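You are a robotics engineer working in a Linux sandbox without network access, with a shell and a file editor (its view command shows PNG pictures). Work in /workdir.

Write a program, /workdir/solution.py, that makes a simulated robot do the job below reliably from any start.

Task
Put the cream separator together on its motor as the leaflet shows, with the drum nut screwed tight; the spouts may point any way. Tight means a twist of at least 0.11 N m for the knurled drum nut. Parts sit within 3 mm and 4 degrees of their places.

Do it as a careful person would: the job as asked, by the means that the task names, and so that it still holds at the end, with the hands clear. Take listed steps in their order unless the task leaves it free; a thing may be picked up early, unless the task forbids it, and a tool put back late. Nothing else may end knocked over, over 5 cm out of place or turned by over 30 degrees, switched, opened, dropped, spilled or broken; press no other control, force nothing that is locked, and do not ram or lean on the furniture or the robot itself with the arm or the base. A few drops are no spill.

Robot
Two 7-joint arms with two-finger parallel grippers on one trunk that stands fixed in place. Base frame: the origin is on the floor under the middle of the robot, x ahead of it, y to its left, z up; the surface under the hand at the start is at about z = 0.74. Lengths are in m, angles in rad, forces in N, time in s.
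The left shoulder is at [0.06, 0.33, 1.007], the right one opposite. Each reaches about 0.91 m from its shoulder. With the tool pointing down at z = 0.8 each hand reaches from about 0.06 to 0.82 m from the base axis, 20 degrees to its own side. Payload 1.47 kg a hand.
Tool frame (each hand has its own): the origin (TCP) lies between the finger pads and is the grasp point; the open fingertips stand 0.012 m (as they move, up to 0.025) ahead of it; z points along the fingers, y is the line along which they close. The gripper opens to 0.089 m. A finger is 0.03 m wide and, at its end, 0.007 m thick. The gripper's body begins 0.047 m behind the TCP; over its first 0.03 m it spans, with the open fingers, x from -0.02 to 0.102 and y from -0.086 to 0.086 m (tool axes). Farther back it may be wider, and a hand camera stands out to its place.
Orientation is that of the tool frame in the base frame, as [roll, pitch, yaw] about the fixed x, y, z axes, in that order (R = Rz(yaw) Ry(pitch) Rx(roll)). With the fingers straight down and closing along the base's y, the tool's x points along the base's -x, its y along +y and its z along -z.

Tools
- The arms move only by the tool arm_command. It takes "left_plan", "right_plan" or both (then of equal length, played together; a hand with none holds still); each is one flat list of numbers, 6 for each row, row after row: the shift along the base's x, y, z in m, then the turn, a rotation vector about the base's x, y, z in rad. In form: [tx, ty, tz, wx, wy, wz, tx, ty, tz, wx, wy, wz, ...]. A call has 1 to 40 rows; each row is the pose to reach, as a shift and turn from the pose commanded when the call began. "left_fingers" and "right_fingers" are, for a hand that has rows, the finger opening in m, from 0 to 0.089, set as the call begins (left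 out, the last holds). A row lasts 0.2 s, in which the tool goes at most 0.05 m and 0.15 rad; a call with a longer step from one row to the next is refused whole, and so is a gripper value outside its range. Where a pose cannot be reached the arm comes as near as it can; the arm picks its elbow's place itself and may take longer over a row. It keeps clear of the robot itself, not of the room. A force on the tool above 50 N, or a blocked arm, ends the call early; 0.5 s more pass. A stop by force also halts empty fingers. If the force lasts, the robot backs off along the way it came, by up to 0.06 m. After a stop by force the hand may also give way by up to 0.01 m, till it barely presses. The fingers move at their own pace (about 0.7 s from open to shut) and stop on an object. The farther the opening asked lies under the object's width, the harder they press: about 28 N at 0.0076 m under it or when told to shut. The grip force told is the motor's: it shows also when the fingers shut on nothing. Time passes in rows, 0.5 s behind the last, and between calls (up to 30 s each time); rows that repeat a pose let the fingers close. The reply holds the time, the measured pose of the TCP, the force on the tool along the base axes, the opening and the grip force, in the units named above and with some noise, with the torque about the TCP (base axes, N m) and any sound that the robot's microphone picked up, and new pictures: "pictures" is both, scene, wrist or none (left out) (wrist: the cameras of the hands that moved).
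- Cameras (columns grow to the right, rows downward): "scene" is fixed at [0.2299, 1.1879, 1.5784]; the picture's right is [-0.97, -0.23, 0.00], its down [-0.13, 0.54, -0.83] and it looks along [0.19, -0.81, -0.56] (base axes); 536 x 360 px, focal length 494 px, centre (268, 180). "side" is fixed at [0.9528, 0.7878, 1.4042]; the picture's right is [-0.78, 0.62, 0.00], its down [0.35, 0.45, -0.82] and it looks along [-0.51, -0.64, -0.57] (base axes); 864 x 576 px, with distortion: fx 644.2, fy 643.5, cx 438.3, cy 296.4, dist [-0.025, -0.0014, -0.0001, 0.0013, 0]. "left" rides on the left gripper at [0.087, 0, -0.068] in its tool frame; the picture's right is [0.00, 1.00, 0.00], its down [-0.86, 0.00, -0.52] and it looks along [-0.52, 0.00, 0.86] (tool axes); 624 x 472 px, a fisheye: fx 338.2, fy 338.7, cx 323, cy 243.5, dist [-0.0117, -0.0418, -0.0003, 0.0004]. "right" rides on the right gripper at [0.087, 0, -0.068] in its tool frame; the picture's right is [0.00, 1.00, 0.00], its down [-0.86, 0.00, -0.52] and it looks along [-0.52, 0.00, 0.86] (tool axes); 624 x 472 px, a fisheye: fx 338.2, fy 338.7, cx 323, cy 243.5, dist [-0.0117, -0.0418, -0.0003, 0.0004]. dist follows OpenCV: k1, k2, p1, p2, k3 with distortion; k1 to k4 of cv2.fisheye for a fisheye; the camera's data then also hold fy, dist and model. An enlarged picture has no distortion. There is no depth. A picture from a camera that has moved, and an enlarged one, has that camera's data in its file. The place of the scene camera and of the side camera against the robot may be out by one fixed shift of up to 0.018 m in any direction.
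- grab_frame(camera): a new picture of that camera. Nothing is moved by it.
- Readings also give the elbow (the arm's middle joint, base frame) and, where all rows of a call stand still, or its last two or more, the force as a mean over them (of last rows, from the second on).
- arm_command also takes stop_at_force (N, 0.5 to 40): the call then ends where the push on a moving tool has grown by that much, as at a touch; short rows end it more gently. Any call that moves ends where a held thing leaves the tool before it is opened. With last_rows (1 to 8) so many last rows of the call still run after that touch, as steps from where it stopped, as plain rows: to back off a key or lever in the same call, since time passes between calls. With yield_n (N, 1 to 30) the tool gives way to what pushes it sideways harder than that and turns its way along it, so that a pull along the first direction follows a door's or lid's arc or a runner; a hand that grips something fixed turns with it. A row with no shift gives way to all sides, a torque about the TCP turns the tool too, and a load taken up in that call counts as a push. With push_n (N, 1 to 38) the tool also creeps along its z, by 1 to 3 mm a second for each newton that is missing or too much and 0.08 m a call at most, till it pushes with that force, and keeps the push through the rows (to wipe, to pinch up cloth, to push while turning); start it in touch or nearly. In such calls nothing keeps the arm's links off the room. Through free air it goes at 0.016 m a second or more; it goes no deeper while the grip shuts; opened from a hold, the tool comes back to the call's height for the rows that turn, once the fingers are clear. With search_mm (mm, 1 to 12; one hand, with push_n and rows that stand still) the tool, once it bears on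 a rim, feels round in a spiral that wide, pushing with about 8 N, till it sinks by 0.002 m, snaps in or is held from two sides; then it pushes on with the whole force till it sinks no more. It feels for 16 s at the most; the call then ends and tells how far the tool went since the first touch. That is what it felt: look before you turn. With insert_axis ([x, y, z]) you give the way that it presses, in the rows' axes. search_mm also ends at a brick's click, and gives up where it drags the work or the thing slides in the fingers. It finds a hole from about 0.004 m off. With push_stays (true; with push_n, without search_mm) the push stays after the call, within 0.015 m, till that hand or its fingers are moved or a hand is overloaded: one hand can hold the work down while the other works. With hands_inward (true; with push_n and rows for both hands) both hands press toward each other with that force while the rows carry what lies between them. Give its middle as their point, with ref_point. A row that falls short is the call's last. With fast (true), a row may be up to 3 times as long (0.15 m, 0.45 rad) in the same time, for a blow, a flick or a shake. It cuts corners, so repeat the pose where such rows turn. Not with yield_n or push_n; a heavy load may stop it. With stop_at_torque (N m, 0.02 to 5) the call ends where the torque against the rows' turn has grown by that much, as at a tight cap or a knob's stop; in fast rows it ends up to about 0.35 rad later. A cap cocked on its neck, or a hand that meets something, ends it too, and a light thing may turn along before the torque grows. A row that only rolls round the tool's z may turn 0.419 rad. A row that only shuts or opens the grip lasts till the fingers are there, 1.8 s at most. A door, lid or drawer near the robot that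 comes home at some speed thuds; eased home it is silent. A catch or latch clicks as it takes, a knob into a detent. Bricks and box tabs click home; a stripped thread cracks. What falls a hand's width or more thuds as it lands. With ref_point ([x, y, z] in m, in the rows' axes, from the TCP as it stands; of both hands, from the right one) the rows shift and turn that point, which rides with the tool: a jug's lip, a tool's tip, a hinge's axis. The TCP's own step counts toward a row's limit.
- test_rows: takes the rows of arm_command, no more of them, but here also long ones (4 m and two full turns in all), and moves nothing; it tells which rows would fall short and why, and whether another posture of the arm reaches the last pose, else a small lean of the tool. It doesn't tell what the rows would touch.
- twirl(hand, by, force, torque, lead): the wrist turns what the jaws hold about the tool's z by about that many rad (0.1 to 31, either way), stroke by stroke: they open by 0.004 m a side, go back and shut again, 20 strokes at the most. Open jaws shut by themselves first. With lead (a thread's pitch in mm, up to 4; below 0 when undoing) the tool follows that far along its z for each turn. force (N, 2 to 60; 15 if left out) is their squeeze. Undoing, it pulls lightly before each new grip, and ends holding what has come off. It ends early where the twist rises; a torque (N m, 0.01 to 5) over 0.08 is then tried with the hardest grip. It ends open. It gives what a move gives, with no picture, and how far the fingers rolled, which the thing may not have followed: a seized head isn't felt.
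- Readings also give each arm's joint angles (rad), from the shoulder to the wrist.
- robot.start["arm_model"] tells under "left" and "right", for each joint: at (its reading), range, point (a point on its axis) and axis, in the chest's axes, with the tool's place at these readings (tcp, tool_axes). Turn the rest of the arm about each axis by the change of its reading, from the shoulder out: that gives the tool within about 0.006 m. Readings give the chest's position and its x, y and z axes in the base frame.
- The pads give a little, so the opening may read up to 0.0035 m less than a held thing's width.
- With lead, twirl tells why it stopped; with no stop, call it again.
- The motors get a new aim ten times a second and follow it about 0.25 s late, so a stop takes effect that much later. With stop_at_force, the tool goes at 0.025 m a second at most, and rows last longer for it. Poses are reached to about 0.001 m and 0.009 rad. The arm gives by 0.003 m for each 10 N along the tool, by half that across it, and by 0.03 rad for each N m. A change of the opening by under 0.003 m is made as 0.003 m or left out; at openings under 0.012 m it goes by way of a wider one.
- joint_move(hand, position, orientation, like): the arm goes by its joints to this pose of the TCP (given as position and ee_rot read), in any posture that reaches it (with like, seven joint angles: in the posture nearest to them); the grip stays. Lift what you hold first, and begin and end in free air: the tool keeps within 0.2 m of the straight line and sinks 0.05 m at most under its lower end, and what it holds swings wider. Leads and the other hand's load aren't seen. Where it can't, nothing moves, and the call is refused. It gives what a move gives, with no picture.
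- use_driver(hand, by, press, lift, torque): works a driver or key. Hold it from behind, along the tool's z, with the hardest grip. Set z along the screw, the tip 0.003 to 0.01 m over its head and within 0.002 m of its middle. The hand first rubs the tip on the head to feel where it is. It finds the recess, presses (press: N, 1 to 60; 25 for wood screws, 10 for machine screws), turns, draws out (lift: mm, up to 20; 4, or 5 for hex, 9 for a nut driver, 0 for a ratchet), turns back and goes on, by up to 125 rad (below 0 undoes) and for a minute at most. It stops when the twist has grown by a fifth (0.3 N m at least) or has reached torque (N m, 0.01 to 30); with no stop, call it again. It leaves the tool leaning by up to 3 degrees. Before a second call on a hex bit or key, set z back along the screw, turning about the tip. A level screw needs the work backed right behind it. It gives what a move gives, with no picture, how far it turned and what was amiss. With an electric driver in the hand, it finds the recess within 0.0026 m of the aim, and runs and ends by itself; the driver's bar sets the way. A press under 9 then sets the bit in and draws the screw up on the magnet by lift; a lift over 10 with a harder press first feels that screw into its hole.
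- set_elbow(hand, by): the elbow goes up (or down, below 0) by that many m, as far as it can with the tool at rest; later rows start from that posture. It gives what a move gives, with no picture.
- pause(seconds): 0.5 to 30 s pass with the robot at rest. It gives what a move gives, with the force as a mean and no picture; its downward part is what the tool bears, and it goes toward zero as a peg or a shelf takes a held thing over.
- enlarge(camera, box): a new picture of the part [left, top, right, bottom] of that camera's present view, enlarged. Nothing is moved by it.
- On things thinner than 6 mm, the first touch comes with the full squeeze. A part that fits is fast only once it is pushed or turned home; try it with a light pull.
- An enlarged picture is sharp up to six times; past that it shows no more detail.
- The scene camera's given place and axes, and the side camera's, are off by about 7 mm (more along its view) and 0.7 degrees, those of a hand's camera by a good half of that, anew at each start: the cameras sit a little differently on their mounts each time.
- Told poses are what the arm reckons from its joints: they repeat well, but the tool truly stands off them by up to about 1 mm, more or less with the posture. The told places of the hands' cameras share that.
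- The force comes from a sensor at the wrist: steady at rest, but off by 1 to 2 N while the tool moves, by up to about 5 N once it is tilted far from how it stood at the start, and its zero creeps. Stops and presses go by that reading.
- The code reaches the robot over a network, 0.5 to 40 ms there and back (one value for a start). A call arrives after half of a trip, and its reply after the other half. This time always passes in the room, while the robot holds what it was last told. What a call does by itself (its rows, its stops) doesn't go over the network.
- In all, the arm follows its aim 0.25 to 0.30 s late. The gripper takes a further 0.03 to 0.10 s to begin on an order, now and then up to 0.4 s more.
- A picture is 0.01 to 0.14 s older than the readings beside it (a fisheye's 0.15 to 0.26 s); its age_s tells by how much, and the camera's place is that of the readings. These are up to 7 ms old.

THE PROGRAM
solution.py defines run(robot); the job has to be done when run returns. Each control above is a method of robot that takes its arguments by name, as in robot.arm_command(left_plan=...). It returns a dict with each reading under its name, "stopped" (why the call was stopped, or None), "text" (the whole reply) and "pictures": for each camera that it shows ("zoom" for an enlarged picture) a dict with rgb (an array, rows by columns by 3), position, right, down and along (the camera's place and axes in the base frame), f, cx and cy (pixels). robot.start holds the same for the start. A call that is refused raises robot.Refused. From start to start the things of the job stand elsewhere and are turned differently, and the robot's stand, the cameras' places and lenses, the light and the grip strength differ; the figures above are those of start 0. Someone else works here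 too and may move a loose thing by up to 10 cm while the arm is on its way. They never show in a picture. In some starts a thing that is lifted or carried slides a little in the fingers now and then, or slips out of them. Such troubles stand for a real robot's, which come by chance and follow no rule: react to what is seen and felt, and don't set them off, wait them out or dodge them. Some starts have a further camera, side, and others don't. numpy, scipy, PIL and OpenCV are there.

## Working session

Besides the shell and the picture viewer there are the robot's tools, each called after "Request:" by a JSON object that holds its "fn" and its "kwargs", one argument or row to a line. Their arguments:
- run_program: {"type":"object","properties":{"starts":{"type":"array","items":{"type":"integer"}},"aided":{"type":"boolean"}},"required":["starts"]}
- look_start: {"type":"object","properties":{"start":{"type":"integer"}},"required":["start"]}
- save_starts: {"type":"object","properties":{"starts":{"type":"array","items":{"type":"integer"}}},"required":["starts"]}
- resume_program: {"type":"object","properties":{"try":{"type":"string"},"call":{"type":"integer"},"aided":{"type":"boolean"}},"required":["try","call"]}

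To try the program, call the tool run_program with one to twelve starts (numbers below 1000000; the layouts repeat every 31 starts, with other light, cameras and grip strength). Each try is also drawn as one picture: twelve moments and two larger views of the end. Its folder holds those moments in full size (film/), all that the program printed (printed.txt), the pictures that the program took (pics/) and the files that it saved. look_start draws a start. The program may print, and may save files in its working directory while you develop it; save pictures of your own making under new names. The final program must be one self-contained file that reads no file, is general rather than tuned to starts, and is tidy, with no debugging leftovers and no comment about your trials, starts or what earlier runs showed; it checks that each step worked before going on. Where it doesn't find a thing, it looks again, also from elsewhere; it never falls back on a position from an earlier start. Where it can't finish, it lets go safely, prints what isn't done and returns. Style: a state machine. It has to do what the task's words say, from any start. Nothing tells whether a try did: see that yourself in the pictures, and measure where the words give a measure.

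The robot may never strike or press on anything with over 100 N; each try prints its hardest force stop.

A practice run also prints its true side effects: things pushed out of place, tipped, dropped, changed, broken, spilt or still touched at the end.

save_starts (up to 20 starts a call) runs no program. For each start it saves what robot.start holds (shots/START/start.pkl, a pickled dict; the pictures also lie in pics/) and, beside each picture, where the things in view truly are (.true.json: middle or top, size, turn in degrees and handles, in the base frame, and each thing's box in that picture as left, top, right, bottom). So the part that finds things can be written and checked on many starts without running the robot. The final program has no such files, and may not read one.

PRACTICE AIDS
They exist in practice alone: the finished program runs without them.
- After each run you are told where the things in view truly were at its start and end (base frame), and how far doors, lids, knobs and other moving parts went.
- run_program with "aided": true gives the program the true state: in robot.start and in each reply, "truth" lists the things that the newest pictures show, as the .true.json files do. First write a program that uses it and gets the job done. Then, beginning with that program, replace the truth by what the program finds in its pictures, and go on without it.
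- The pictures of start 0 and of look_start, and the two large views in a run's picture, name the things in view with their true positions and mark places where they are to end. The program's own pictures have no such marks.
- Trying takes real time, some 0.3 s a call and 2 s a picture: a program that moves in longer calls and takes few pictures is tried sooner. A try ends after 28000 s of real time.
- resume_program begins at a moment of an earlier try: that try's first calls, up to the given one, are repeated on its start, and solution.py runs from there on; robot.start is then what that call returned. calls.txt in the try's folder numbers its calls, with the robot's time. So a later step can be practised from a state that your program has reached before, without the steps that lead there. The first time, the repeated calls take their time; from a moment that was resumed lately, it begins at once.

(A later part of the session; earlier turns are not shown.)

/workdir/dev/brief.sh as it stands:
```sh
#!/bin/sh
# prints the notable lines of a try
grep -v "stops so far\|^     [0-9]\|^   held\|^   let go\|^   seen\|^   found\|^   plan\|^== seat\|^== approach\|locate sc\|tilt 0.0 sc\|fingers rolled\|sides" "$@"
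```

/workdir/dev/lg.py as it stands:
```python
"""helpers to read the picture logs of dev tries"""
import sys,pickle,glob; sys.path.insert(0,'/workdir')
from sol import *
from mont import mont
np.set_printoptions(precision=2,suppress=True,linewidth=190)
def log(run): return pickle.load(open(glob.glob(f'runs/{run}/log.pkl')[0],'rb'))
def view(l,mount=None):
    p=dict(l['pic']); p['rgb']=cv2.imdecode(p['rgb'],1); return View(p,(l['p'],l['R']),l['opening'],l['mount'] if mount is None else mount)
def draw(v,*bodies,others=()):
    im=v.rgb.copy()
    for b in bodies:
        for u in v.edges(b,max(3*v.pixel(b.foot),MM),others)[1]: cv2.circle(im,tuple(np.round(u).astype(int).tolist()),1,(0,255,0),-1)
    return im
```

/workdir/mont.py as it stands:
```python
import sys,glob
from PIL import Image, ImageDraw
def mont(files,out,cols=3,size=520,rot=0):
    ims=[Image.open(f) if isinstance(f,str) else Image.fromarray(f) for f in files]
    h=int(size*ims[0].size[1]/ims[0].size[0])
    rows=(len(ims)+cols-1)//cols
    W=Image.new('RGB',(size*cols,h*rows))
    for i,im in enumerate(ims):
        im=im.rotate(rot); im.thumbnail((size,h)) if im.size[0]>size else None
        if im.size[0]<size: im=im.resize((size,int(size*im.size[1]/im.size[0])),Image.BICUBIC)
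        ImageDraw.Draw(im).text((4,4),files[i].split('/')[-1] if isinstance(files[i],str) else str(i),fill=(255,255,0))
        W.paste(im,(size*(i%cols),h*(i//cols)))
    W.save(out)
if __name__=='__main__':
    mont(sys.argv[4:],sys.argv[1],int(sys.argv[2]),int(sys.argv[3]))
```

Request:
{"fn": "run_program", "kwargs": {
  "starts": [32,33,34,36,37,39,41,42],
  "aided": true
}}

```text
start 32: the program ran to its end; ended at 656 s after 393 calls; force stops 0; side effects: none; picture: runs/014_start32/film.png
truly, at the start (base frame, m): drum base middle [0.443, 0.094, 0.778], turned -78.0 degrees; drum cone middle [0.479, 0.2, 0.752], turned -176.0 degrees; drum cone middle [0.386, 0.374, 0.752], turned 33.0 degrees; drum cone middle [0.572, 0.289, 0.752], turned 100.0 degrees; drum hood middle [0.611, 0.11, 0.768], turned -175.0 degrees; skim milk spout middle [0.702, 0.293, 0.756], turned -83.0 degrees; cream spout middle [0.423, -0.16, 0.756], turned -92.0 degrees; float chamber middle [0.607, -0.347, 0.757], turned -11.0 degrees; float middle [0.554, -0.18, 0.746], turned -125.0 degrees; milk hopper middle [0.801, -0.318, 0.769], turned -159.0 degrees; hopper plug middle [0.732, 0.054, 0.772], turned -178.0 degrees; knurled drum nut middle [0.465, 0.315, 0.746], turned -91.0 degrees; round block middle [0.685, -0.18, 0.75], turned -90.0 degrees
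truly, at the end (base frame, m): drum base middle [0.585, -0.025, 0.842], turned -92.0 degrees; drum cone middle [0.586, -0.025, 0.826], turned 155.0 degrees; drum cone middle [0.586, -0.025, 0.846], turned -21.0 degrees; drum cone middle [0.585, -0.025, 0.836], turned 60.0 degrees; drum hood middle [0.586, -0.026, 0.84], turned 160.0 degrees; skim milk spout middle [0.614, -0.042, 0.842], turned -30.0 degrees; cream spout middle [0.562, -0.026, 0.868], turned -176.0 degrees; float chamber middle [0.585, -0.025, 0.895], turned 21.0 degrees; milk hopper middle [0.586, -0.025, 0.935], turned -130.0 degrees; hopper plug middle [0.586, -0.025, 0.949], turned 171.0 degrees; knurled drum nut middle [0.585, -0.025, 0.875], turned -129.0 degrees
06 tilt 0 yaw -130.0
== approach hopper plug call 340 t 598 cpu 44
   plan left lean 0.15 side 0 phi -0.4 -0.6
     locate sc 0.87 [-1.64 -0.78 -0.06] tilt 0.3
   found hopper plug [732.6  54.2 740. ] tilt 0.0 sc 0.00 true [732.  54.] foot 740 tilt 0 yaw -178.0
     locate sc 0.87 [-0.29 -0.07 -0.05] tilt 0.3
== seat hopper plug call 355 t 615 cpu 45
   held hopper plug [587.1 -24.9 979.6] tilt 0.1 sc 0.90 slid(tool) [-0.85 -0.22  4.12] open 21.1 true [587. -25.] foot 980 tilt 0 yaw 171.0
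   let go at hopper plug [587.2 -25.1 927.9] tilt 0.1 sc 0.00 seat 917
== press hopper plug call 362 t 626 cpu 46
   seen hopper plug [586.7 -25.1 927.9] tilt 0.1 sc 0.83 err [ 1.31 -0.27 -0.04] true [587. -25.] foot 928 tilt 0 yaw 171.0
     367 [ 586.6  -24.4 1042.3] [0.1, -0.2, 0.3] [0.03, 0.0, 0.03]
     368 [ 586.   -25.5 1024.9] [0.2, 0.1, 0.4] [-0.02, 0.02, 0.03]
     370 [ 586.9  -24.8 1016.4] [0.0, -0.1, 0.5] [0.0, 0.01, 0.03]
     371 [ 587.   -24.7 1016.4] [-0.4, -0.2, 3.1] [-0.02, 0.01, 0.03]
     372 [ 586.7  -25.  1016.3] [-0.3, 0.0, 6.7] [0.0, 0.05, 0.03]
     373 [ 586.4  -25.3 1015.8] [-0.3, 0.0, 8.8] [0.01, 0.04, 0.03]
     374 [ 587.2  -24.9 1012.9] [-0.7, -0.5, 8.7] [0.0, 0.04, 0.03]
     375 [ 587.2  -25.  1012.1] [-0.9, -0.5, 10.9] [-0.01, 0.11, 0.04]
     376 [ 586.5  -25.3 1012. ] [-0.1, -0.1, 12.0] [0.01, 0.02, 0.04]
     377 [ 587.2  -25.  1011.7] [-1.7, -0.7, 15.8] [-0.09, 0.1, 0.01]
     378 [ 586.3  -24.9 1009.3] [-0.5, -0.3, 15.4] [-0.02, 0.06, 0.03]
     379 [ 586.9  -24.7 1006.2] [-1.4, -0.4, 15.3] [-0.05, 0.09, 0.04]
     380 [ 587.   -24.8 1004.5] [-1.6, -0.2, 15.5] [-0.03, 0.09, 0.04]
     381 [ 586.9  -24.8 1004.6] [-1.3, -1.0, 19.3] [-0.08, 0.14, 0.05]
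     382 [ 586.8  -24.9 1004.6] [-0.3, 0.3, 21.2] [-0.06, 0.1, 0.04]
     383 [ 586.9  -24.9 1004.6] [1.0, 1.0, 17.3] [-0.01, 0.06, 0.03]
     384 [ 586.9  -24.9 1004.6] [2.2, 1.9, 13.4] [0.01, 0.0, 0.03]
     385 [ 586.1  -25.6 1004.7] [1.7, 1.6, 9.9] [0.04, -0.07, 0.04]
     386 [ 586.2  -25.6 1004.7] [1.1, 1.7, 6.9] [0.06, -0.06, 0.03]
     387 [ 586.1  -25.7 1004.8] [1.4, 1.2, 4.1] [0.04, -0.05, 0.03]
     388 [ 586.1  -25.8 1004.8] [-0.7, -0.6, 2.6] [-0.02, 0.0, 0.02]
     389 [ 586.9  -25.6 1035.2] [0.1, -0.2, -0.2] [0.02, 0.01, 0.02]
     390 [ 586.9  -25.6 1035.1] [0.1, -0.2, -0.2] [0.04, 0.01, 0.02]
   seen hopper plug [586.4 -25.4 916.2] tilt 0.3 sc 0.87 err [ 1.08 -0.59 -0.51] true [586. -25.] foot 916 tilt 0 yaw 171.0
== finish  call 392 t 653 cpu 46
END t 656 cpu 46 mem 280

start 33: the program ran to its end; ended at 665 s after 414 calls; force stops 0; side effects: none; picture: runs/014_start33/film.png
truly, at the start (base frame, m): drum base middle [0.769, 0.091, 0.778], turned -65.0 degrees; drum cone middle [0.555, 0.246, 0.752], turned 179.0 degrees; drum cone middle [0.44, 0.35, 0.752], turned 20.0 degrees; drum cone middle [0.445, 0.116, 0.752], turned 3.0 degrees; drum hood middle [0.655, 0.098, 0.768], turned -100.0 degrees; skim milk spout middle [0.753, 0.25, 0.756], turned 28.0 degrees; cream spout middle [0.442, -0.172, 0.756], turned 80.0 degrees; float chamber middle [0.481, -0.423, 0.757], turned 2.0 degrees; float middle [0.413, 0.021, 0.746], turned -93.0 degrees; milk hopper middle [0.672, -0.38, 0.769], turned -24.0 degrees; hopper plug middle [0.758, -0.062, 0.772], turned 123.0 degrees; knurled drum nut middle [0.577, 0.33, 0.746], turned 110.0 degrees; round block middle [0.685, -0.18, 0.75], turned -90.0 degrees
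truly, at the end (base frame, m): drum base middle [0.585, -0.025, 0.842], turned -102.0 degrees; drum cone middle [0.586, -0.026, 0.836], turned 132.0 degrees; drum cone middle [0.586, -0.026, 0.846], turned -48.0 degrees; drum cone middle [0.585, -0.026, 0.826], turned -22.0 degrees; drum hood middle [0.586, -0.026, 0.84], turned -135.0 degrees; skim milk spout middle [0.613, -0.006, 0.842], turned 36.0 degrees; cream spout middle [0.586, -0.001, 0.868], turned 90.0 degrees; float chamber middle [0.586, -0.026, 0.895], turned 45.0 degrees; float middle [0.585, -0.027, 0.894], turned -68.0 degrees; milk hopper middle [0.586, -0.025, 0.935], turned 10.0 degrees; hopper plug middle [0.585, -0.025, 0.949], turned 116.0 degrees; knurled drum nut middle [0.585, -0.025, 0.875], turned 61.0 degrees
hopper plug call 363 t 618 cpu 45
   seen hopper plug [586.6 -26.  927.7] tilt 0.2 sc 0.83 err [ 1.09 -1.07 -0.54] true [587. -25.] foot 928 tilt 0 yaw 115.0
     367 [ 586.3  -25.  1041.8] [0.1, -0.3, -0.5] [0.04, 0.02, 0.02]
     368 [ 586.6  -25.9 1025.1] [0.0, -0.4, -0.2] [0.07, 0.02, 0.02]
     370 [ 586.6  -26.  1017.1] [0.0, -0.5, 0.0] [0.06, 0.02, 0.03]
     371 [ 586.8  -25.9 1017.2] [-0.1, -0.5, 2.5] [0.04, 0.03, 0.03]
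     372 [ 586.5  -25.9 1017.1] [0.0, -0.9, 5.9] [0.04, 0.05, 0.02]
     373 [ 587.   -25.6 1017.1] [-0.6, -0.9, 8.3] [0.02, 0.07, 0.02]
     374 [ 586.9  -25.8 1013.6] [-0.1, -0.6, 7.7] [0.04, -0.01, 0.02]
     375 [ 586.7  -26.1 1012.4] [-0.4, -0.3, 9.3] [0.04, 0.03, 0.03]
     376 [ 586.9  -25.9 1012.4] [-1.0, -1.4, 12.2] [0.0, 0.08, 0.02]
     377 [ 586.3  -26.4 1009.6] [-0.1, -0.6, 12.8] [0.06, 0.05, 0.03]
     378 [ 586.7  -25.7 1005.7] [0.1, -0.5, 10.9] [0.0, 0.04, 0.02]
     379 [ 586.9  -25.9 1005.7] [-0.9, -0.8, 13.5] [0.02, 0.1, 0.03]
     380 [ 586.6  -25.8 1005.3] [-0.5, -0.7, 15.6] [0.03, 0.1, 0.0]
     381 [ 586.6  -25.8 1005.3] [-0.9, -1.1, 17.6] [0.01, 0.15, 0.01]
     382 [ 586.8  -25.6 1005.3] [-1.7, -1.4, 21.3] [-0.01, 0.17, 0.01]
     383 [ 586.9  -25.6 1005.3] [-0.5, 0.4, 17.5] [0.04, 0.13, -0.01]
     384 [ 586.4  -26.  1005.3] [1.4, 1.1, 13.4] [0.07, 0.02, 0.0]
     385 [ 586.4  -26.  1005.4] [1.8, 1.9, 9.8] [0.11, -0.02, -0.01]
     386 [ 586.1  -26.5 1005.2] [1.9, 1.8, 6.3] [0.12, -0.04, 0.02]
     387 [ 585.8  -26.9 1005.3] [1.1, 0.8, 3.6] [0.12, -0.04, 0.03]
     388 [ 586.   -26.2 1032. ] [0.2, -0.4, -0.6] [0.07, 0.04, 0.01]
     389 [ 586.3  -26.3 1032.2] [0.1, -0.5, -0.6] [0.08, 0.02, 0.01]
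   seen hopper plug [586.6 -26.2 916.2] tilt 0.1 sc 0.88 err [ 1.   -1.32 -0.51] true [586. -26.] foot 916 tilt 0 yaw 116.0
the hopper plug sits off the axis
== centre hopper plug call 391 t 642 cpu 45
     locate sc 0.90 [-0.12 -0.11  0.05] tilt 0.1
   let go at hopper plug [586.6 -25.5 916.5] tilt 0.1 sc 0.00 seat 917
   seen hopper plug [586.6 -26.2 916.2] tilt 0.1 sc 0.87 err [ 1.06 -1.26 -0.46] true [587. -26.] foot 916 tilt 0 yaw 116.0
the hopper plug sits off the axis
== centre hopper plug call 402 t 652 cpu 46
     locate sc 0.90 [-0.16  0.02  0.15] tilt 0.2
   let go at hopper plug [585.5 -25.5 915.9] tilt 0.1 sc 0.00 seat 917
   seen hopper plug [585.2 -25.5 916.3] tilt 0.2 sc 0.89 err [-0.36 -0.57 -0.37] true [585. -25.] foot 916 tilt 0 yaw 116.0
== finish  call 413 t 662 cpu 47
END t 665 cpu 47 mem 323

start 34: the program ran to its end; ended at 663 s after 392 calls; force stops 0; side effects: none; picture: runs/014_start34/film.png
truly, at the start (base frame, m): drum base middle [0.653, 0.357, 0.778], turned -170.0 degrees; drum cone middle [0.55, 0.382, 0.752], turned -175.0 degrees; drum cone middle [0.442, 0.355, 0.752], turned 18.0 degrees; drum cone middle [0.514, 0.242, 0.752], turned -132.0 degrees; drum hood middle [0.424, 0.115, 0.768], turned 116.0 degrees; skim milk spout middle [0.718, 0.546, 0.756], turned 180.0 degrees; cream spout middle [0.471, -0.063, 0.756], turned 175.0 degrees; float chamber middle [0.469, -0.239, 0.757], turned -91.0 degrees; float middle [0.709, 0.048, 0.746], turned 164.0 degrees; milk hopper middle [0.666, -0.291, 0.769], turned -171.0 degrees; hopper plug middle [0.691, 0.269, 0.772], turned -127.0 degrees; knurled drum nut middle [0.703, 0.218, 0.746], turned 22.0 degrees; round block middle [0.685, -0.03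, 0.75], turned -90.0 degrees
truly, at the end (base frame, m): drum base middle [0.585, 0.125, 0.842], turned 131.0 degrees; drum cone middle [0.585, 0.125, 0.836], turned 122.0 degrees; drum cone middle [0.585, 0.125, 0.846], turned -43.0 degrees; drum cone middle [0.586, 0.124, 0.826], turned 45.0 degrees; drum hood middle [0.586, 0.125, 0.84], turned 90.0 degrees; skim milk spout middle [0.553, 0.128, 0.842], turned 175.0 degrees; cream spout middle [0.565, 0.112, 0.868], turned -147.0 degrees; float chamber middle [0.584, 0.125, 0.895], turned -63.0 degrees; milk hopper middle [0.585, 0.125, 0.935], turned -139.0 degrees; hopper plug middle [0.585, 0.125, 0.949], turned -143.0 degrees; knurled drum nut middle [0.585, 0.125, 0.875], turned -98.0 degrees
.1 125.2 906.3] tilt 0.2 sc 0.00 seat 906
   seen milk hopper [584.7 124.9 906. ] tilt 0.1 sc 0.79 err [ 0.41 -0.38  0.03] true [585. 125.] foot 906 tilt 0 yaw -139.0
== approach hopper plug call 343 t 607 cpu 44
   plan left lean 0 side 0 phi -0.1 -0.4
     locate sc 0.75 [-2.39  0.02 -0.35] tilt 0.2
   found hopper plug [691.7 268.8 739.6] tilt 0.0 sc 0.00 true [691. 269.] foot 740 tilt 0 yaw -127.0
     locate sc 0.74 [0.02 0.16 0.12] tilt 0.1
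== seat hopper plug call 357 t 627 cpu 45
   held hopper plug [587.2 124.9 984.5] tilt 1.2 sc 0.78 slid(tool) [ 0.82 -0.14 -0.55] open 21.8 true [586. 124.] foot 984 tilt 1 yaw -143.0
   let go at hopper plug [586.8 124.6 924.3] tilt 0.1 sc 0.00 seat 917
== press hopper plug call 364 t 638 cpu 45
   seen hopper plug [586.3 125.1 923.5] tilt 0.2 sc 0.81 err [ 0.05  0.34 -0.78] true [586. 125.] foot 924 tilt 0 yaw -143.0
     368 [ 586.2  124.7 1038.7] [-0.3, -0.5, 0.3] [0.08, -0.05, 0.0]
     369 [ 586.5  125.5 1020.6] [-0.5, -0.5, 0.3] [0.09, -0.07, 0.0]
     371 [ 587.1  125.1 1012.2] [-0.2, -0.2, 0.9] [0.05, -0.02, 0.0]
     372 [ 586.2  124.9 1012. ] [0.2, -0.4, 3.3] [0.11, -0.07, 0.0]
     373 [ 586.6  124.7 1012. ] [-1.0, 0.0, 7.1] [0.09, 0.03, 0.0]
     374 [ 586.5  125.2 1011.3] [-0.3, -0.4, 8.5] [0.09, -0.05, 0.0]
     375 [ 586.2  125.4 1008.5] [-0.4, -0.4, 8.7] [0.07, -0.07, -0.01]
     376 [ 586.5  124.9 1007.5] [-0.8, 0.5, 10.5] [0.08, 0.0, 0.0]
     377 [ 586.5  124.9 1007.5] [-1.6, 0.2, 13.3] [0.08, 0.07, 0.0]
     378 [ 586.7  124.8 1005.8] [-1.5, 0.3, 14.8] [0.11, 0.07, -0.01]
     379 [ 586.5  124.8 1004.7] [-0.6, 0.2, 15.9] [0.11, 0.01, 0.0]
     380 [ 586.6  124.9 1004.7] [0.1, -0.5, 19.3] [0.11, 0.06, -0.01]
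     381 [ 586.6  124.9 1004.7] [-1.4, 0.0, 22.2] [0.09, 0.1, 0.0]
     382 [ 586.6  124.9 1004.7] [0.0, -0.5, 19.6] [0.08, 0.07, 0.0]
     383 [ 586.6  124.9 1004.7] [1.6, -1.2, 15.1] [0.07, 0.03, 0.01]
     384 [ 585.4  125.5 1004.8] [1.8, -1.4, 11.5] [0.05, -0.07, 0.0]
     385 [ 585.5  125.5 1004.8] [0.5, -0.8, 8.3] [0.06, -0.12, -0.01]
     386 [ 585.7  125.5 1004.8] [-0.4, -1.2, 4.4] [0.06, -0.06, 0.01]
     387 [ 585.6  125.6 1004.9] [-0.3, -0.3, 1.0] [0.08, -0.02, 0.0]
     388 [ 586.5  124.8 1035.5] [-0.2, -0.3, 0.2] [0.06, -0.03, 0.0]
     389 [ 586.3  125.7 1035.4] [0.2, -0.2, 0.3] [0.06, 0.03, 0.0]
   seen hopper plug [585.7 125.2 916.4] tilt 0.0 sc 0.86 err [-0.52  0.4  -0.33] true [585. 125.] foot 916 tilt 0 yaw -143.0
== finish  call 391 t 660 cpu 46
END t 663 cpu 46 mem 322

start 36: the program ran to its end; ended at 636 s after 389 calls; force stops 0; side effects: none; picture: runs/014_start36/film.png
truly, at the start (base frame, m): drum base middle [0.529, 0.164, 0.778], turned -129.0 degrees; drum cone middle [0.753, 0.127, 0.752], turned -124.0 degrees; drum cone middle [0.426, -0.017, 0.752], turned -71.0 degrees; drum cone middle [0.401, 0.17, 0.752], turned -166.0 degrees; drum hood middle [0.765, 0.02, 0.768], turned 69.0 degrees; skim milk spout middle [0.614, 0.371, 0.756], turned -67.0 degrees; cream spout middle [0.476, -0.166, 0.756], turned -175.0 degrees; float chamber middle [0.45, -0.374, 0.757], turned -102.0 degrees; float middle [0.737, -0.102, 0.746], turned -65.0 degrees; milk hopper middle [0.649, -0.335, 0.769], turned -180.0 degrees; hopper plug middle [0.779, -0.202, 0.772], turned 101.0 degrees; knurled drum nut middle [0.427, 0.249, 0.746], turned -72.0 degrees; round block middle [0.685, -0.18, 0.75], turned -90.0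 degrees
truly, at the end (base frame, m): drum base middle [0.585, -0.025, 0.842], turned -165.0 degrees; drum cone middle [0.586, -0.026, 0.836], turned -161.0 degrees; drum cone middle [0.586, -0.026, 0.826], turned -83.0 degrees; drum cone middle [0.585, -0.025, 0.846], turned 165.0 degrees; drum hood middle [0.586, -0.026, 0.84], turned 39.0 degrees; skim milk spout middle [0.553, -0.017, 0.842], turned 165.0 degrees; cream spout middle [0.563, -0.031, 0.868], turned -166.0 degrees; float chamber middle [0.585, -0.026, 0.895], turned -65.0 degrees; float middle [0.585, -0.027, 0.894], turned -37.0 degrees; milk hopper middle [0.584, -0.026, 0.935], turned -150.0 degrees; hopper plug middle [0.585, -0.025, 0.948], turned 120.0 degrees; knurled drum nut middle [0.585, -0.025, 0.875], turned -113.0 degrees
.8 905.9] tilt 0.2 sc 0.00 seat 906
   seen milk hopper [585.9 -25.2 906.1] tilt 0.1 sc 0.87 err [0.3  0.23 0.08] true [585. -24.] foot 906 tilt 0 yaw -149.0
== approach hopper plug call 339 t 584 cpu 44
   plan right lean 0.3 side 0 phi 0.2 0.5
     locate sc 0.86 [-1.17 -1.87 -0.36] tilt 0.2
   found hopper plug [ 779.3 -202.9  739.7] tilt 0.0 sc 0.00 true [ 779. -202.] foot 740 tilt 0 yaw 101.0
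     locate sc 0.84 [-0.42  0.31  0.13] tilt 0.2
== seat hopper plug call 354 t 600 cpu 45
   held hopper plug [585.6 -25.7 984. ] tilt 1.1 sc 0.88 slid(tool) [0.66 0.7  0.22] open 21.5 true [586. -25.] foot 984 tilt 1 yaw 120.0
   let go at hopper plug [586.2 -25.4 925.2] tilt 0.2 sc 0.00 seat 917
== press hopper plug call 361 t 610 cpu 45
   seen hopper plug [585.5 -25.2 925.7] tilt 0.6 sc 0.89 err [-0.04  0.19  0.44] true [586. -24.] foot 926 tilt 0 yaw 120.0
     365 [ 585.8  -25.5 1039.1] [-0.1, 0.0, 0.5] [0.0, -0.01, 0.01]
     366 [ 585.8  -24.6 1022.3] [-0.1, 0.0, 0.9] [0.01, 0.0, 0.02]
     368 [ 586.3  -24.5 1013.7] [-0.5, -0.2, 0.6] [0.02, -0.03, 0.03]
     369 [ 585.8  -25.4 1013.4] [-0.4, 0.3, 3.7] [0.05, -0.06, 0.02]
     370 [ 585.7  -25.1 1013.3] [-0.1, 0.0, 6.9] [0.01, -0.03, 0.02]
     371 [ 585.6  -24.9 1013.3] [-0.7, -0.3, 9.2] [-0.02, 0.0, 0.02]
     372 [ 585.7  -25.3 1009.6] [-1.0, -0.1, 8.5] [0.0, -0.05, 0.02]
     373 [ 585.7  -24.9 1009.4] [-1.1, -0.4, 10.2] [-0.03, -0.04, 0.02]
     374 [ 585.5  -25.4 1007.1] [-1.0, 0.0, 11.3] [0.02, -0.03, 0.02]
     375 [ 585.5  -25.2 1007. ] [-1.7, -1.2, 14.4] [-0.01, 0.0, 0.02]
     376 [ 585.7  -25.4 1007. ] [-2.5, -1.0, 17.1] [-0.05, 0.08, 0.02]
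     377 [ 586.2  -24.7 1004.6] [-2.4, -1.2, 17.0] [-0.08, 0.08, 0.02]
     378 [ 586.1  -24.8 1004.4] [-2.0, -0.9, 19.5] [-0.08, 0.11, 0.02]
     379 [ 586.   -24.8 1004.4] [0.1, 0.1, 21.3] [-0.08, 0.07, 0.02]
     380 [ 586.   -24.9 1004.4] [1.6, 1.9, 17.3] [0.01, 0.02, 0.0]
     381 [ 585.3  -25.3 1004.4] [3.1, 2.8, 13.6] [0.01, -0.1, 0.01]
     382 [ 585.3  -25.2 1004.4] [0.4, 0.7, 11.0] [0.03, -0.08, 0.02]
     383 [ 585.   -25.4 1004.4] [1.5, 1.4, 7.3] [0.03, -0.1, 0.01]
     384 [ 584.8  -25.6 1004.4] [0.7, 1.3, 4.2] [0.04, -0.12, 0.02]
     385 [ 585.9  -26.6 1033.2] [-0.8, 0.0, 0.6] [0.0, -0.11, 0.02]
     386 [ 584.7  -26.9 1033.2] [-0.6, 0.0, 0.6] [0.0, -0.08, 0.02]
   seen hopper plug [584.8 -26.1 916.5] tilt 0.3 sc 0.88 err [-0.82 -0.71 -0.2 ] true [585. -25.] foot 916 tilt 0 yaw 120.0
== finish  call 388 t 633 cpu 46
END t 636 cpu 46 mem 286

start 37: the program ran to its end; ended at 824 s after 505 calls; force stops 0; side effects: none; picture: runs/014_start37/film.png
truly, at the start (base frame, m): drum base middle [0.42, 0.229, 0.778], turned -71.0 degrees; drum cone middle [0.444, -0.007, 0.752], turned 62.0 degrees; drum cone middle [0.505, 0.338, 0.752], turned 95.0 degrees; drum cone middle [0.597, 0.322, 0.752], turned -45.0 degrees; drum hood middle [0.598, 0.169, 0.768], turned -87.0 degrees; skim milk spout middle [0.756, 0.363, 0.756], turned 115.0 degrees; cream spout middle [0.491, -0.174, 0.756], turned -73.0 degrees; float chamber middle [0.507, -0.446, 0.757], turned 53.0 degrees; float middle [0.703, 0.138, 0.746], turned -167.0 degrees; milk hopper middle [0.741, -0.354, 0.769], turned 95.0 degrees; hopper plug middle [0.69, -0.055, 0.772], turned 130.0 degrees; knurled drum nut middle [0.463, 0.12, 0.746], turned -112.0 degrees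; round block middle [0.685, -0.13, 0.75], turned -90.0 degrees
truly, at the end (base frame, m): drum base middle [0.586, 0.025, 0.842], turned -97.0 degrees; drum cone middle [0.586, 0.026, 0.826], turned -177.0 degrees; drum cone middle [0.586, 0.026, 0.846], turned 55.0 degrees; drum cone middle [0.586, 0.026, 0.836], turned -101.0 degrees; drum hood middle [0.586, 0.026, 0.84], turned -109.0 degrees; skim milk spout middle [0.582, 0.057, 0.842], turned 95.0 degrees; cream spout middle [0.574, 0.002, 0.868], turned -119.0 degrees; float chamber middle [0.586, 0.024, 0.895], turned 92.0 degrees; float middle [0.589, 0.027, 0.894], turned 133.0 degrees; milk hopper middle [0.586, 0.026, 0.935], turned 159.0 degrees; hopper plug middle [0.586, 0.025, 0.949], turned 89.0 degrees; knurled drum nut middle [0.586, 0.025, 0.875], turned 142.0 degrees
the measured one]
   [458 arm_command ['the right tool went since the first touch: [0.004, -0.0062, -0.0092]']]
   let go at hopper plug [588.7  20.2 922.3] tilt 1.5 sc 0.00 seat 917
== press hopper plug call 460 t 780 cpu 61
   seen hopper plug [588.4  22.2 922.9] tilt 3.1 sc 0.88 err [ 1.45 -5.15  0.63] true [589.  20.] foot 922 tilt 3 yaw 89.0
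     465 [ 586.7   27.4 1036.2] [-0.4, -0.2, -0.3] [0.02, -0.07, 0.0]
     466 [ 591.7   20.7 1019.9] [-0.6, -0.2, 0.0] [0.02, -0.1, 0.0]
     468 [ 591.9   21.1 1011.7] [-0.5, -0.1, 0.3] [0.02, -0.06, 0.0]
     469 [ 588.2   22.5 1011.5] [0.3, -0.5, 2.7] [0.01, -0.07, 0.01]
     470 [ 588.8   22.1 1011.4] [-0.7, 0.4, 6.3] [0.04, -0.04, -0.01]
     471 [ 589.    21.9 1011.4] [-1.2, 0.5, 8.9] [0.07, 0.01, 0.0]
     472 [ 588.7   21.8 1010.2] [-1.9, 0.9, 10.6] [0.06, -0.03, 0.01]
     473 [ 588.9   21.8 1008.1] [-1.9, 0.7, 10.6] [0.11, 0.02, 0.0]
     474 [ 588.6   22.  1007.7] [-1.2, 0.4, 12.9] [0.09, 0.02, 0.0]
     475 [ 589.    22.  1007.7] [-2.6, 0.9, 16.0] [0.09, 0.06, 0.0]
     476 [ 588.9   22.  1007.6] [-2.8, 1.2, 19.7] [0.13, 0.07, 0.0]
     477 [ 588.9   22.  1005.7] [-2.9, 1.5, 20.2] [0.11, 0.1, 0.0]
     478 [ 589.1   22.  1004.7] [-3.8, 1.7, 22.5] [0.19, 0.12, -0.01]
     479 [ 588.8   22.  1004.7] [-3.6, 2.2, 24.7] [0.2, 0.12, -0.01]
     480 [ 588.7   22.1 1004.6] [-4.2, 3.1, 28.3] [0.18, 0.17, -0.01]
     481 [ 588.7   22.1 1004.6] [-3.0, 1.9, 24.5] [0.21, 0.11, -0.01]
     482 [ 588.8   22.1 1004.6] [-1.5, 1.4, 20.7] [0.12, 0.07, -0.02]
     483 [ 588.8   22.1 1004.7] [-0.3, 0.4, 17.0] [0.11, 0.0, 0.0]
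     484 [ 588.8   22.1 1004.7] [1.2, -0.5, 13.3] [0.09, -0.06, -0.01]
     485 [ 588.7   22.1 1004.7] [2.3, -1.2, 9.5] [0.05, -0.13, 0.0]
     486 [ 587.6   22.5 1004.8] [0.7, -1.1, 6.0] [0.06, -0.08, 0.02]
     487 [ 587.6   22.4 1004.8] [-0.7, 0.1, 3.2] [0.05, -0.1, 0.01]
     488 [ 589.3   22.6 1032.5] [-0.5, -0.2, 0.0] [0.02, -0.09, 0.0]
     489 [ 589.3   22.5 1032.6] [-0.6, -0.4, 0.0] [0.06, -0.11, 0.0]
   seen hopper plug [587.4  22.5 916.3] tilt 0.2 sc 0.89 err [ 0.48 -4.76 -0.38] true [586.  20.] foot 916 tilt 0 yaw 89.0
the hopper plug sits off the axis
== centre hopper plug call 491 t 809 cpu 62
     locate sc 0.90 [0.08 0.11 0.15] tilt 0.2
   let go at hopper plug [586.6  27.  916.4] tilt 0.2 sc 0.00 seat 917
   seen hopper plug [586.9  27.6 916.2] tilt 0.2 sc 0.90 err [ 0.    0.31 -0.54] true [586.  25.] foot 916 tilt 0 yaw 89.0
== finish  call 502 t 820 cpu 63
END t 824 cpu 63 mem 322

start 39: the program ran to its end; ended at 677 s after 411 calls; force stops 0; side effects: none; picture: runs/014_start39/film.png
truly, at the start (base frame, m): drum base middle [0.4, 0.198, 0.778], turned -96.0 degrees; drum cone middle [0.409, 0.372, 0.752], turned -120.0 degrees; drum cone middle [0.584, 0.358, 0.752], turned 140.0 degrees; drum cone middle [0.54, 0.532, 0.752], turned -44.0 degrees; drum hood middle [0.648, 0.246, 0.77], turned 154.0 degrees; skim milk spout middle [0.766, 0.402, 0.756], turned 157.0 degrees; cream spout middle [0.436, -0.046, 0.756], turned -116.0 degrees; float chamber middle [0.489, -0.255, 0.757], turned 71.0 degrees; float middle [0.501, 0.246, 0.746], turned -7.0 degrees; milk hopper middle [0.742, -0.25, 0.769], turned 79.0 degrees; hopper plug middle [0.792, 0.086, 0.772], turned 147.0 degrees; knurled drum nut middle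 [0.383, 0.274, 0.746], turned 98.0 degrees; round block middle [0.685, -0.03, 0.75], turned -90.0 degrees
truly, at the end (base frame, m): drum base middle [0.586, 0.125, 0.842], turned -109.0 degrees; drum cone middle [0.586, 0.125, 0.836], turned -162.0 degrees; drum cone middle [0.586, 0.125, 0.826], turned 104.0 degrees; drum cone middle [0.586, 0.125, 0.846], turned -104.0 degrees; drum hood middle [0.586, 0.125, 0.84], turned 145.0 degrees; skim milk spout middle [0.602, 0.155, 0.842], turned 60.0 degrees; cream spout middle [0.597, 0.104, 0.868], turned -59.0 degrees; float chamber middle [0.584, 0.125, 0.895], turned 102.0 degrees; float middle [0.585, 0.124, 0.894], turned -153.0 degrees; milk hopper middle [0.585, 0.125, 0.935], turned 114.0 degrees; hopper plug middle [0.585, 0.125, 0.949], turned 161.0 degrees; knurled drum nut middle [0.586, 0.125, 0.875], turned 82.0 degrees
e sc 0.82 [-3.48 -0.44 -0.18] tilt 0.2
   found hopper plug [791.1  86.  739.9] tilt 0.0 sc 0.00 true [792.  86.] foot 740 tilt 0 yaw 147.0
     locate sc 0.82 [-0.17  0.18  0.22] tilt 0.3
== seat hopper plug call 372 t 638 cpu 59
   held hopper plug [584.5 124.6 983. ] tilt 0.1 sc 0.85 slid(tool) [-0.14 -0.13 -0.44] open 21.6 true [586. 124.] foot 983 tilt 0 yaw 161.0
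   let go at hopper plug [584.  124.6 928.4] tilt 0.1 sc 0.00 seat 917
== press hopper plug call 379 t 648 cpu 60
   seen hopper plug [583.9 124.7 928.2] tilt 0.3 sc 0.84 err [-0.14 -0.18 -0.25] true [586. 125.] foot 928 tilt 0 yaw 161.0
     383 [ 584.   124.9 1042.5] [0.3, -0.4, 0.0] [0.04, 0.04, 0.0]
     384 [ 584.6  124.5 1024.9] [0.2, -0.2, -0.2] [0.02, 0.04, 0.0]
     386 [ 584.6  124.6 1016.6] [0.1, -0.2, 0.4] [0.04, 0.05, 0.0]
     387 [ 583.7  124.6 1016.5] [0.7, -0.2, 3.3] [0.04, 0.01, 0.0]
     388 [ 584.2  124.4 1016.4] [-0.2, -0.2, 6.6] [0.08, 0.07, 0.0]
     389 [ 584.3  124.9 1016.4] [-0.4, -0.1, 9.4] [0.05, 0.12, -0.01]
     390 [ 584.   124.6 1013.4] [0.0, 0.1, 9.8] [0.02, 0.06, 0.01]
     391 [ 583.9  124.4 1012.2] [-0.3, 0.1, 10.2] [0.06, 0.05, 0.0]
     392 [ 583.9  124.3 1012.2] [-1.0, 0.5, 13.0] [0.09, 0.09, 0.0]
     393 [ 584.4  124.8 1012.2] [-1.8, 0.2, 16.9] [0.07, 0.16, 0.0]
     394 [ 583.9  125.1 1009.6] [-1.1, 0.2, 17.2] [0.05, 0.12, 0.0]
     395 [ 584.1  124.5 1007.6] [-1.4, 0.1, 17.7] [0.08, 0.11, 0.0]
     396 [ 584.1  124.6 1005.5] [-1.4, 0.1, 17.9] [0.09, 0.13, 0.0]
     397 [ 584.1  124.7 1004.6] [-1.5, 0.4, 19.4] [0.09, 0.16, 0.0]
     398 [ 584.1  124.7 1004.6] [-2.0, 1.3, 23.0] [0.15, 0.2, -0.01]
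     399 [ 584.3  124.6 1004.6] [-2.5, 1.9, 25.6] [0.12, 0.24, -0.02]
     400 [ 584.3  124.7 1004.6] [-0.4, 0.2, 22.3] [0.09, 0.15, 0.0]
     401 [ 584.3  124.8 1004.6] [2.9, -0.1, 18.0] [0.04, 0.05, -0.02]
     402 [ 583.9  124.9 1004.6] [4.1, -0.8, 14.0] [0.05, 0.03, -0.01]
     403 [ 582.7  125.  1004.7] [1.6, 0.6, 11.0] [0.05, -0.01, -0.01]
     404 [ 582.8  124.9 1004.7] [1.1, -0.3, 7.6] [0.03, -0.04, 0.01]
     405 [ 583.1  124.8 1004.8] [-0.4, 0.0, 4.4] [0.05, -0.01, 0.01]
     406 [ 583.1  124.8 1004.8] [0.2, -0.2, 0.3] [0.02, 0.03, 0.0]
     407 [ 584.2  124.7 1035.2] [0.2, -0.2, -0.4] [0.01, 0.04, 0.0]
     408 [ 584.2  124.7 1035.4] [0.1, -0.1, -0.1] [0.01, 0.02, 0.0]
   seen hopper plug [583.5 124.9 916.5] tilt 0.3 sc 0.87 err [-0.55  0.09 -0.18] true [585. 125.] foot 916 tilt 1 yaw 161.0
== finish  call 410 t 674 cpu 60
END t 677 cpu 60 mem 310

start 41: the program ran to its end; ended at 658 s after 391 calls; force stops 0; side effects: none; picture: runs/014_start41/film.png
truly, at the start (base frame, m): drum base middle [0.726, 0.127, 0.778], turned 165.0 degrees; drum cone middle [0.619, 0.181, 0.752], turned 23.0 degrees; drum cone middle [0.524, 0.387, 0.752], turned 174.0 degrees; drum cone middle [0.453, 0.177, 0.752], turned -139.0 degrees; drum hood middle [0.435, 0.486, 0.768], turned -124.0 degrees; skim milk spout middle [0.69, 0.339, 0.756], turned -92.0 degrees; cream spout middle [0.4, -0.063, 0.756], turned 173.0 degrees; float chamber middle [0.472, -0.435, 0.757], turned 24.0 degrees; float middle [0.533, -0.181, 0.746], turned 84.0 degrees; milk hopper middle [0.728, -0.33, 0.769], turned -2.0 degrees; hopper plug middle [0.531, -0.112, 0.772], turned -122.0 degrees; knurled drum nut middle [0.446, 0.329, 0.746], turned 153.0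 degrees
truly, at the end (base frame, m): drum base middle [0.586, 0.025, 0.842], turned 138.0 degrees; drum cone middle [0.586, 0.025, 0.826], turned -6.0 degrees; drum cone middle [0.586, 0.025, 0.846], turned 123.0 degrees; drum cone middle [0.586, 0.025, 0.836], turned -161.0 degrees; drum hood middle [0.586, 0.025, 0.84], turned 170.0 degrees; skim milk spout middle [0.602, -0.005, 0.842], turned -59.0 degrees; cream spout middle [0.562, 0.021, 0.868], turned -172.0 degrees; float chamber middle [0.585, 0.025, 0.895], turned 72.0 degrees; float middle [0.584, 0.024, 0.894], turned 46.0 degrees; milk hopper middle [0.584, 0.026, 0.935], turned 33.0 degrees; hopper plug middle [0.585, 0.026, 0.949], turned -6.0 degrees; knurled drum nut middle [0.586, 0.025, 0.875], turned 118.0 degrees
lt 0.3 sc 0.80 slid(tool) [-0.97  0.58  0.22] open 21.3 true [584.  24.] foot 932 tilt 0 yaw 32.0
   let go at milk hopper [585.   25.4 905.8] tilt 0.4 sc 0.00 seat 906
   seen milk hopper [585.   25.2 906. ] tilt 0.2 sc 0.81 err [-0.2   0.51 -0.03] true [585.  26.] foot 906 tilt 0 yaw 33.0
== approach hopper plug call 342 t 602 cpu 45
   plan left lean -0.15 side 0 phi -1.1 1.0
     locate sc 0.84 [-1.97  0.59 -0.51] tilt 0.2
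   found hopper plug [ 529.  -110.7  739.5] tilt 0.0 sc 0.00 true [ 531. -112.] foot 740 tilt 0 yaw -122.0
     locate sc 0.86 [ 0.06 -0.1   0.37] tilt 0.2
== seat hopper plug call 358 t 623 cpu 46
   held hopper plug [582.   28.8 984.1] tilt 1.4 sc 0.83 slid(tool) [ 0.7  -2.44 -0.03] open 21.7 true [585.  28.] foot 984 tilt 1 yaw -6.0
   let go at hopper plug [583.5  26.3 927.7] tilt 0.1 sc 0.00 seat 917
== press hopper plug call 365 t 633 cpu 46
   seen hopper plug [583.2  27.3 927.8] tilt 0.3 sc 0.82 err [-0.2   0.94  0.1 ] true [585.  26.] foot 928 tilt 0 yaw -6.0
     369 [ 583.4   26.2 1041.5] [-0.3, -0.3, 0.7] [0.05, -0.05, 0.0]
     370 [ 583.1   27.2 1024.5] [-0.3, 0.2, 0.6] [-0.05, -0.05, 0.0]
     372 [ 583.7   27.  1015.7] [-0.4, -0.1, 0.8] [0.05, -0.04, 0.0]
     373 [ 583.4   27.5 1015.6] [-0.5, -0.3, 3.3] [-0.03, -0.06, 0.0]
     374 [ 583.2   27.  1015.3] [-1.2, 0.6, 6.5] [0.03, -0.08, 0.01]
     375 [ 583.3   27.2 1013.2] [-0.8, 0.1, 6.7] [-0.01, -0.04, 0.01]
     376 [ 582.8   27.2 1008.1] [0.3, -0.1, 5.0] [-0.05, -0.09, 0.01]
     377 [ 583.3   27.1 1007.2] [-0.6, 0.4, 7.0] [-0.02, 0.0, 0.01]
     378 [ 583.4   26.9 1006.6] [-1.3, 1.0, 8.7] [-0.01, 0.04, 0.0]
     379 [ 583.8   26.8 1006.6] [-1.5, 0.4, 11.2] [0.01, 0.05, 0.0]
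     380 [ 583.2   27.4 1004. ] [-0.5, -0.1, 11.6] [-0.05, -0.02, 0.0]
     381 [ 583.5   27.  1004. ] [-0.3, 0.2, 14.9] [0.04, 0.05, 0.0]
     382 [ 583.4   27.  1004. ] [-0.6, -0.3, 17.3] [0.03, 0.02, 0.01]
     383 [ 583.4   27.  1004. ] [1.2, -1.1, 13.7] [0.0, 0.03, 0.02]
     384 [ 583.2   27.2 1004. ] [1.3, -1.5, 9.7] [0.01, -0.05, 0.0]
     385 [ 582.4   27.6 1004. ] [0.9, -1.5, 6.4] [-0.01, -0.14, 0.0]
     386 [ 582.3   27.8 1004.1] [0.4, -1.2, 2.5] [-0.02, -0.08, 0.0]
     387 [ 583.5   27.3 1033.2] [-0.1, -0.1, 0.3] [0.01, -0.03, 0.0]
     388 [ 583.3   27.4 1034. ] [-0.2, 0.1, 0.4] [-0.02, -0.03, -0.01]
   seen hopper plug [583.3  27.4 916.2] tilt 0.2 sc 0.87 err [-0.04  1.06 -0.54] true [585.  26.] foot 916 tilt 0 yaw -6.0
== finish  call 390 t 656 cpu 47
END t 658 cpu 47 mem 308

start 42: the program ran to its end; ended at 687 s after 421 calls; force stops 0; side effects: none; picture: runs/014_start42/film.png
truly, at the start (base frame, m): drum base middle [0.459, 0.051, 0.778], turned 109.0 degrees; drum cone middle [0.482, 0.152, 0.752], turned -6.0 degrees; drum cone middle [0.587, 0.172, 0.752], turned 119.0 degrees; drum cone middle [0.747, -0.008, 0.752], turned 48.0 degrees; drum hood middle [0.58, 0.058, 0.768], turned 3.0 degrees; skim milk spout middle [0.752, 0.333, 0.756], turned -58.0 degrees; cream spout middle [0.442, -0.196, 0.756], turned 131.0 degrees; float chamber middle [0.444, -0.401, 0.757], turned -35.0 degrees; float middle [0.599, -0.237, 0.746], turned 41.0 degrees; milk hopper middle [0.661, -0.475, 0.769], turned 132.0 degrees; hopper plug middle [0.71, -0.166, 0.772], turned 127.0 degrees; knurled drum nut middle [0.538, 0.294, 0.746], turned -158.0 degrees
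truly, at the end (base frame, m): drum base middle [0.585, -0.075, 0.842], turned 77.0 degrees; drum cone middle [0.585, -0.075, 0.846], turned -50.0 degrees; drum cone middle [0.585, -0.075, 0.836], turned 69.0 degrees; drum cone middle [0.586, -0.075, 0.826], turned 20.0 degrees; drum hood middle [0.586, -0.076, 0.84], turned -53.0 degrees; skim milk spout middle [0.555, -0.063, 0.842], turned 159.0 degrees; cream spout middle [0.573, -0.055, 0.868], turned 124.0 degrees; float chamber middle [0.585, -0.074, 0.895], turned 2.0 degrees; float middle [0.584, -0.075, 0.894], turned 104.0 degrees; milk hopper middle [0.585, -0.075, 0.935], turned -155.0 degrees; hopper plug middle [0.585, -0.075, 0.948], turned 138.0 degrees; knurled drum nut middle [0.585, -0.075, 0.875], turned 146.0 degrees
  locate sc 0.82 [-1.91 -1.68 -0.48] tilt 0.2
   found hopper plug [ 708.9 -166.3  739.5] tilt 0.0 sc 0.00 true [ 710. -166.] foot 740 tilt 0 yaw 127.0
     locate sc 0.83 [-0.33  0.05  0.25] tilt 0.1
== seat hopper plug call 383 t 650 cpu 51
   held hopper plug [585.  -74.7 984.9] tilt 0.5 sc 0.84 slid(tool) [ 0.78  0.26 -0.98] open 21.7 true [586. -75.] foot 984 tilt 0 yaw 138.0
   let go at hopper plug [585.7 -74.1 928.7] tilt 0.2 sc 0.00 seat 917
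== press hopper plug call 390 t 659 cpu 51
   seen hopper plug [585.5 -74.1 928. ] tilt 0.3 sc 0.84 err [ 0.81  0.3  -0.66] true [586. -74.] foot 928 tilt 0 yaw 139.0
     394 [ 584.6  -74.6 1042.5] [-0.3, -0.2, -0.1] [0.05, -0.04, -0.01]
     395 [ 586.1  -74.6 1025.1] [-0.4, 0.2, 0.1] [-0.02, -0.05, -0.02]
     397 [ 586.1  -74.  1016.6] [-0.2, 0.2, 0.4] [-0.03, 0.0, -0.01]
     398 [ 586.2  -73.9 1016.6] [-0.6, 0.0, 2.8] [-0.02, 0.0, -0.02]
     399 [ 585.9  -73.8 1016.5] [-0.7, -0.5, 6.4] [-0.06, 0.07, 0.0]
     400 [ 585.9  -74.1 1016.5] [-1.1, 0.1, 8.5] [-0.06, 0.06, -0.01]
     401 [ 585.1  -73.6 1016.1] [-1.5, -0.5, 11.8] [-0.05, 0.0, -0.01]
     402 [ 585.2  -74.1 1011.9] [-0.5, 0.2, 9.3] [-0.08, 0.03, -0.02]
     403 [ 585.2  -74.1 1011.8] [-1.6, 0.2, 12.2] [-0.09, 0.07, -0.02]
     404 [ 585.6  -74.2 1011.9] [-2.5, -0.4, 15.9] [-0.11, 0.12, -0.03]
     405 [ 586.4  -73.9 1011.5] [-2.0, -0.5, 17.7] [-0.07, 0.14, -0.02]
     406 [ 586.2  -74.  1008.5] [-2.2, -0.8, 18.1] [-0.06, 0.12, -0.02]
     407 [ 585.4  -73.9 1006.4] [-2.3, -0.7, 17.7] [-0.11, 0.08, -0.02]
     408 [ 585.4  -74.2 1004.8] [-2.4, -0.6, 18.9] [-0.14, 0.11, -0.02]
     409 [ 585.5  -74.3 1004.8] [-3.2, -1.1, 21.9] [-0.17, 0.14, -0.01]
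     410 [ 585.6  -74.4 1004.8] [-4.7, -1.9, 25.8] [-0.17, 0.22, -0.01]
     411 [ 585.7  -74.3 1004.8] [-3.8, -2.4, 22.3] [-0.19, 0.18, 0.01]
     412 [ 585.6  -74.3 1004.8] [0.1, -1.1, 17.7] [-0.11, 0.06, 0.02]
     413 [ 585.6  -74.3 1004.8] [1.5, -0.2, 13.9] [-0.09, 0.0, 0.01]
     414 [ 585.6  -74.3 1004.8] [2.7, 0.6, 9.8] [-0.08, -0.07, 0.0]
     415 [ 584.7  -74.2 1004.7] [2.1, 0.6, 6.4] [-0.07, -0.09, -0.02]
     416 [ 584.9  -74.1 1004.7] [-0.2, -1.0, 3.7] [-0.09, -0.03, 0.0]
     417 [ 584.3  -74.  1032. ] [-0.2, 0.1, -0.2] [-0.01, -0.02, -0.01]
     418 [ 584.2  -74.  1032.3] [-0.2, 0.1, -0.1] [0.0, -0.02, -0.02]
   seen hopper plug [584.5 -74.4 916.2] tilt 0.3 sc 0.90 err [-0.22 -0.07 -0.45] true [585. -75.] foot 916 tilt 0 yaw 138.0
== finish  call 420 t 684 cpu 52
END t 687 cpu 52 mem 279
```

```bash
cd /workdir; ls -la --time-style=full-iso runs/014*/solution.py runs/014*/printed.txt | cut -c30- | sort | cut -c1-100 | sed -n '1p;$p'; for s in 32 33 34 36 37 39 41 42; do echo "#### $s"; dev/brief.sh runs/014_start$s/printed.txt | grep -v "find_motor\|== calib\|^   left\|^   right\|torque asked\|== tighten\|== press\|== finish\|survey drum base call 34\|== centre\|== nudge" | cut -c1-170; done
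```

```text
2 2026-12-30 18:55:59.329401400 +0000 runs/014_start39/printed.txt
8 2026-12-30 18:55:57.341401316 +0000 runs/014_start33/printed.txt
#### 32
the float sits off the axis
END t 656 cpu 46 mem 280
#### 33
the float sits off the axis
the hopper plug sits off the axis
the hopper plug sits off the axis
END t 665 cpu 47 mem 323
#### 34
the float sits off the axis
END t 663 cpu 46 mem 322
#### 36
the float sits off the axis
END t 636 cpu 46 mem 286
#### 37
   [262 arm_command ['the right tool went since the first touch: [0.0016, -0.0015, -0.0003]']]
the cream spout sits off the axis
   [336 arm_command stopped: stopped in row 5 (right hand): the held thing left the tool; the commanded pose is now the measured one]
grip: stopped in row 5 (right hand): the held thing left the tool; the commanded pose is now the measured one
== recover milk hopper call 336 t 609 cpu 42
== survey milk hopper call 338 t 611 cpu 42
carry: joint_move was refused: it found no way there; nothing moved
== recover hopper plug call 389 t 676 cpu 50
== survey hopper plug call 394 t 687 cpu 50
carry: joint_move was refused: it found no way there; nothing moved
== recover hopper plug call 419 t 716 cpu 56
== survey hopper plug call 425 t 728 cpu 56
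   [458 arm_command ['the right tool went since the first touch: [0.004, -0.0062, -0.0092]']]
the hopper plug sits off the axis
END t 824 cpu 63 mem 322
#### 39
   [227 arm_command stopped: stopped in row 5 (left hand): the held thing left the tool; the commanded pose is now the measured one]
grip: stopped in row 5 (left hand): the held thing left the tool; the commanded pose is now the measured one
== recover skim milk spout call 227 t 444 cpu 38
== survey skim milk spout call 229 t 446 cpu 38
END t 677 cpu 60 mem 310
#### 41
the float sits off the axis
END t 658 cpu 47 mem 308
#### 42
the float sits off the axis
   [331 joint_move stopped: stopped (right hand): the held thing left the tool; the commanded pose is now the measured one]
   [331 joint_move ['heard: thud']]
carry: stopped (right hand): the held thing left the tool; the commanded pose is now the measured one
== recover milk hopper call 331 t 590 cpu 43
== survey milk hopper call 332 t 591 cpu 43
END t 687 cpu 52 mem 279
```

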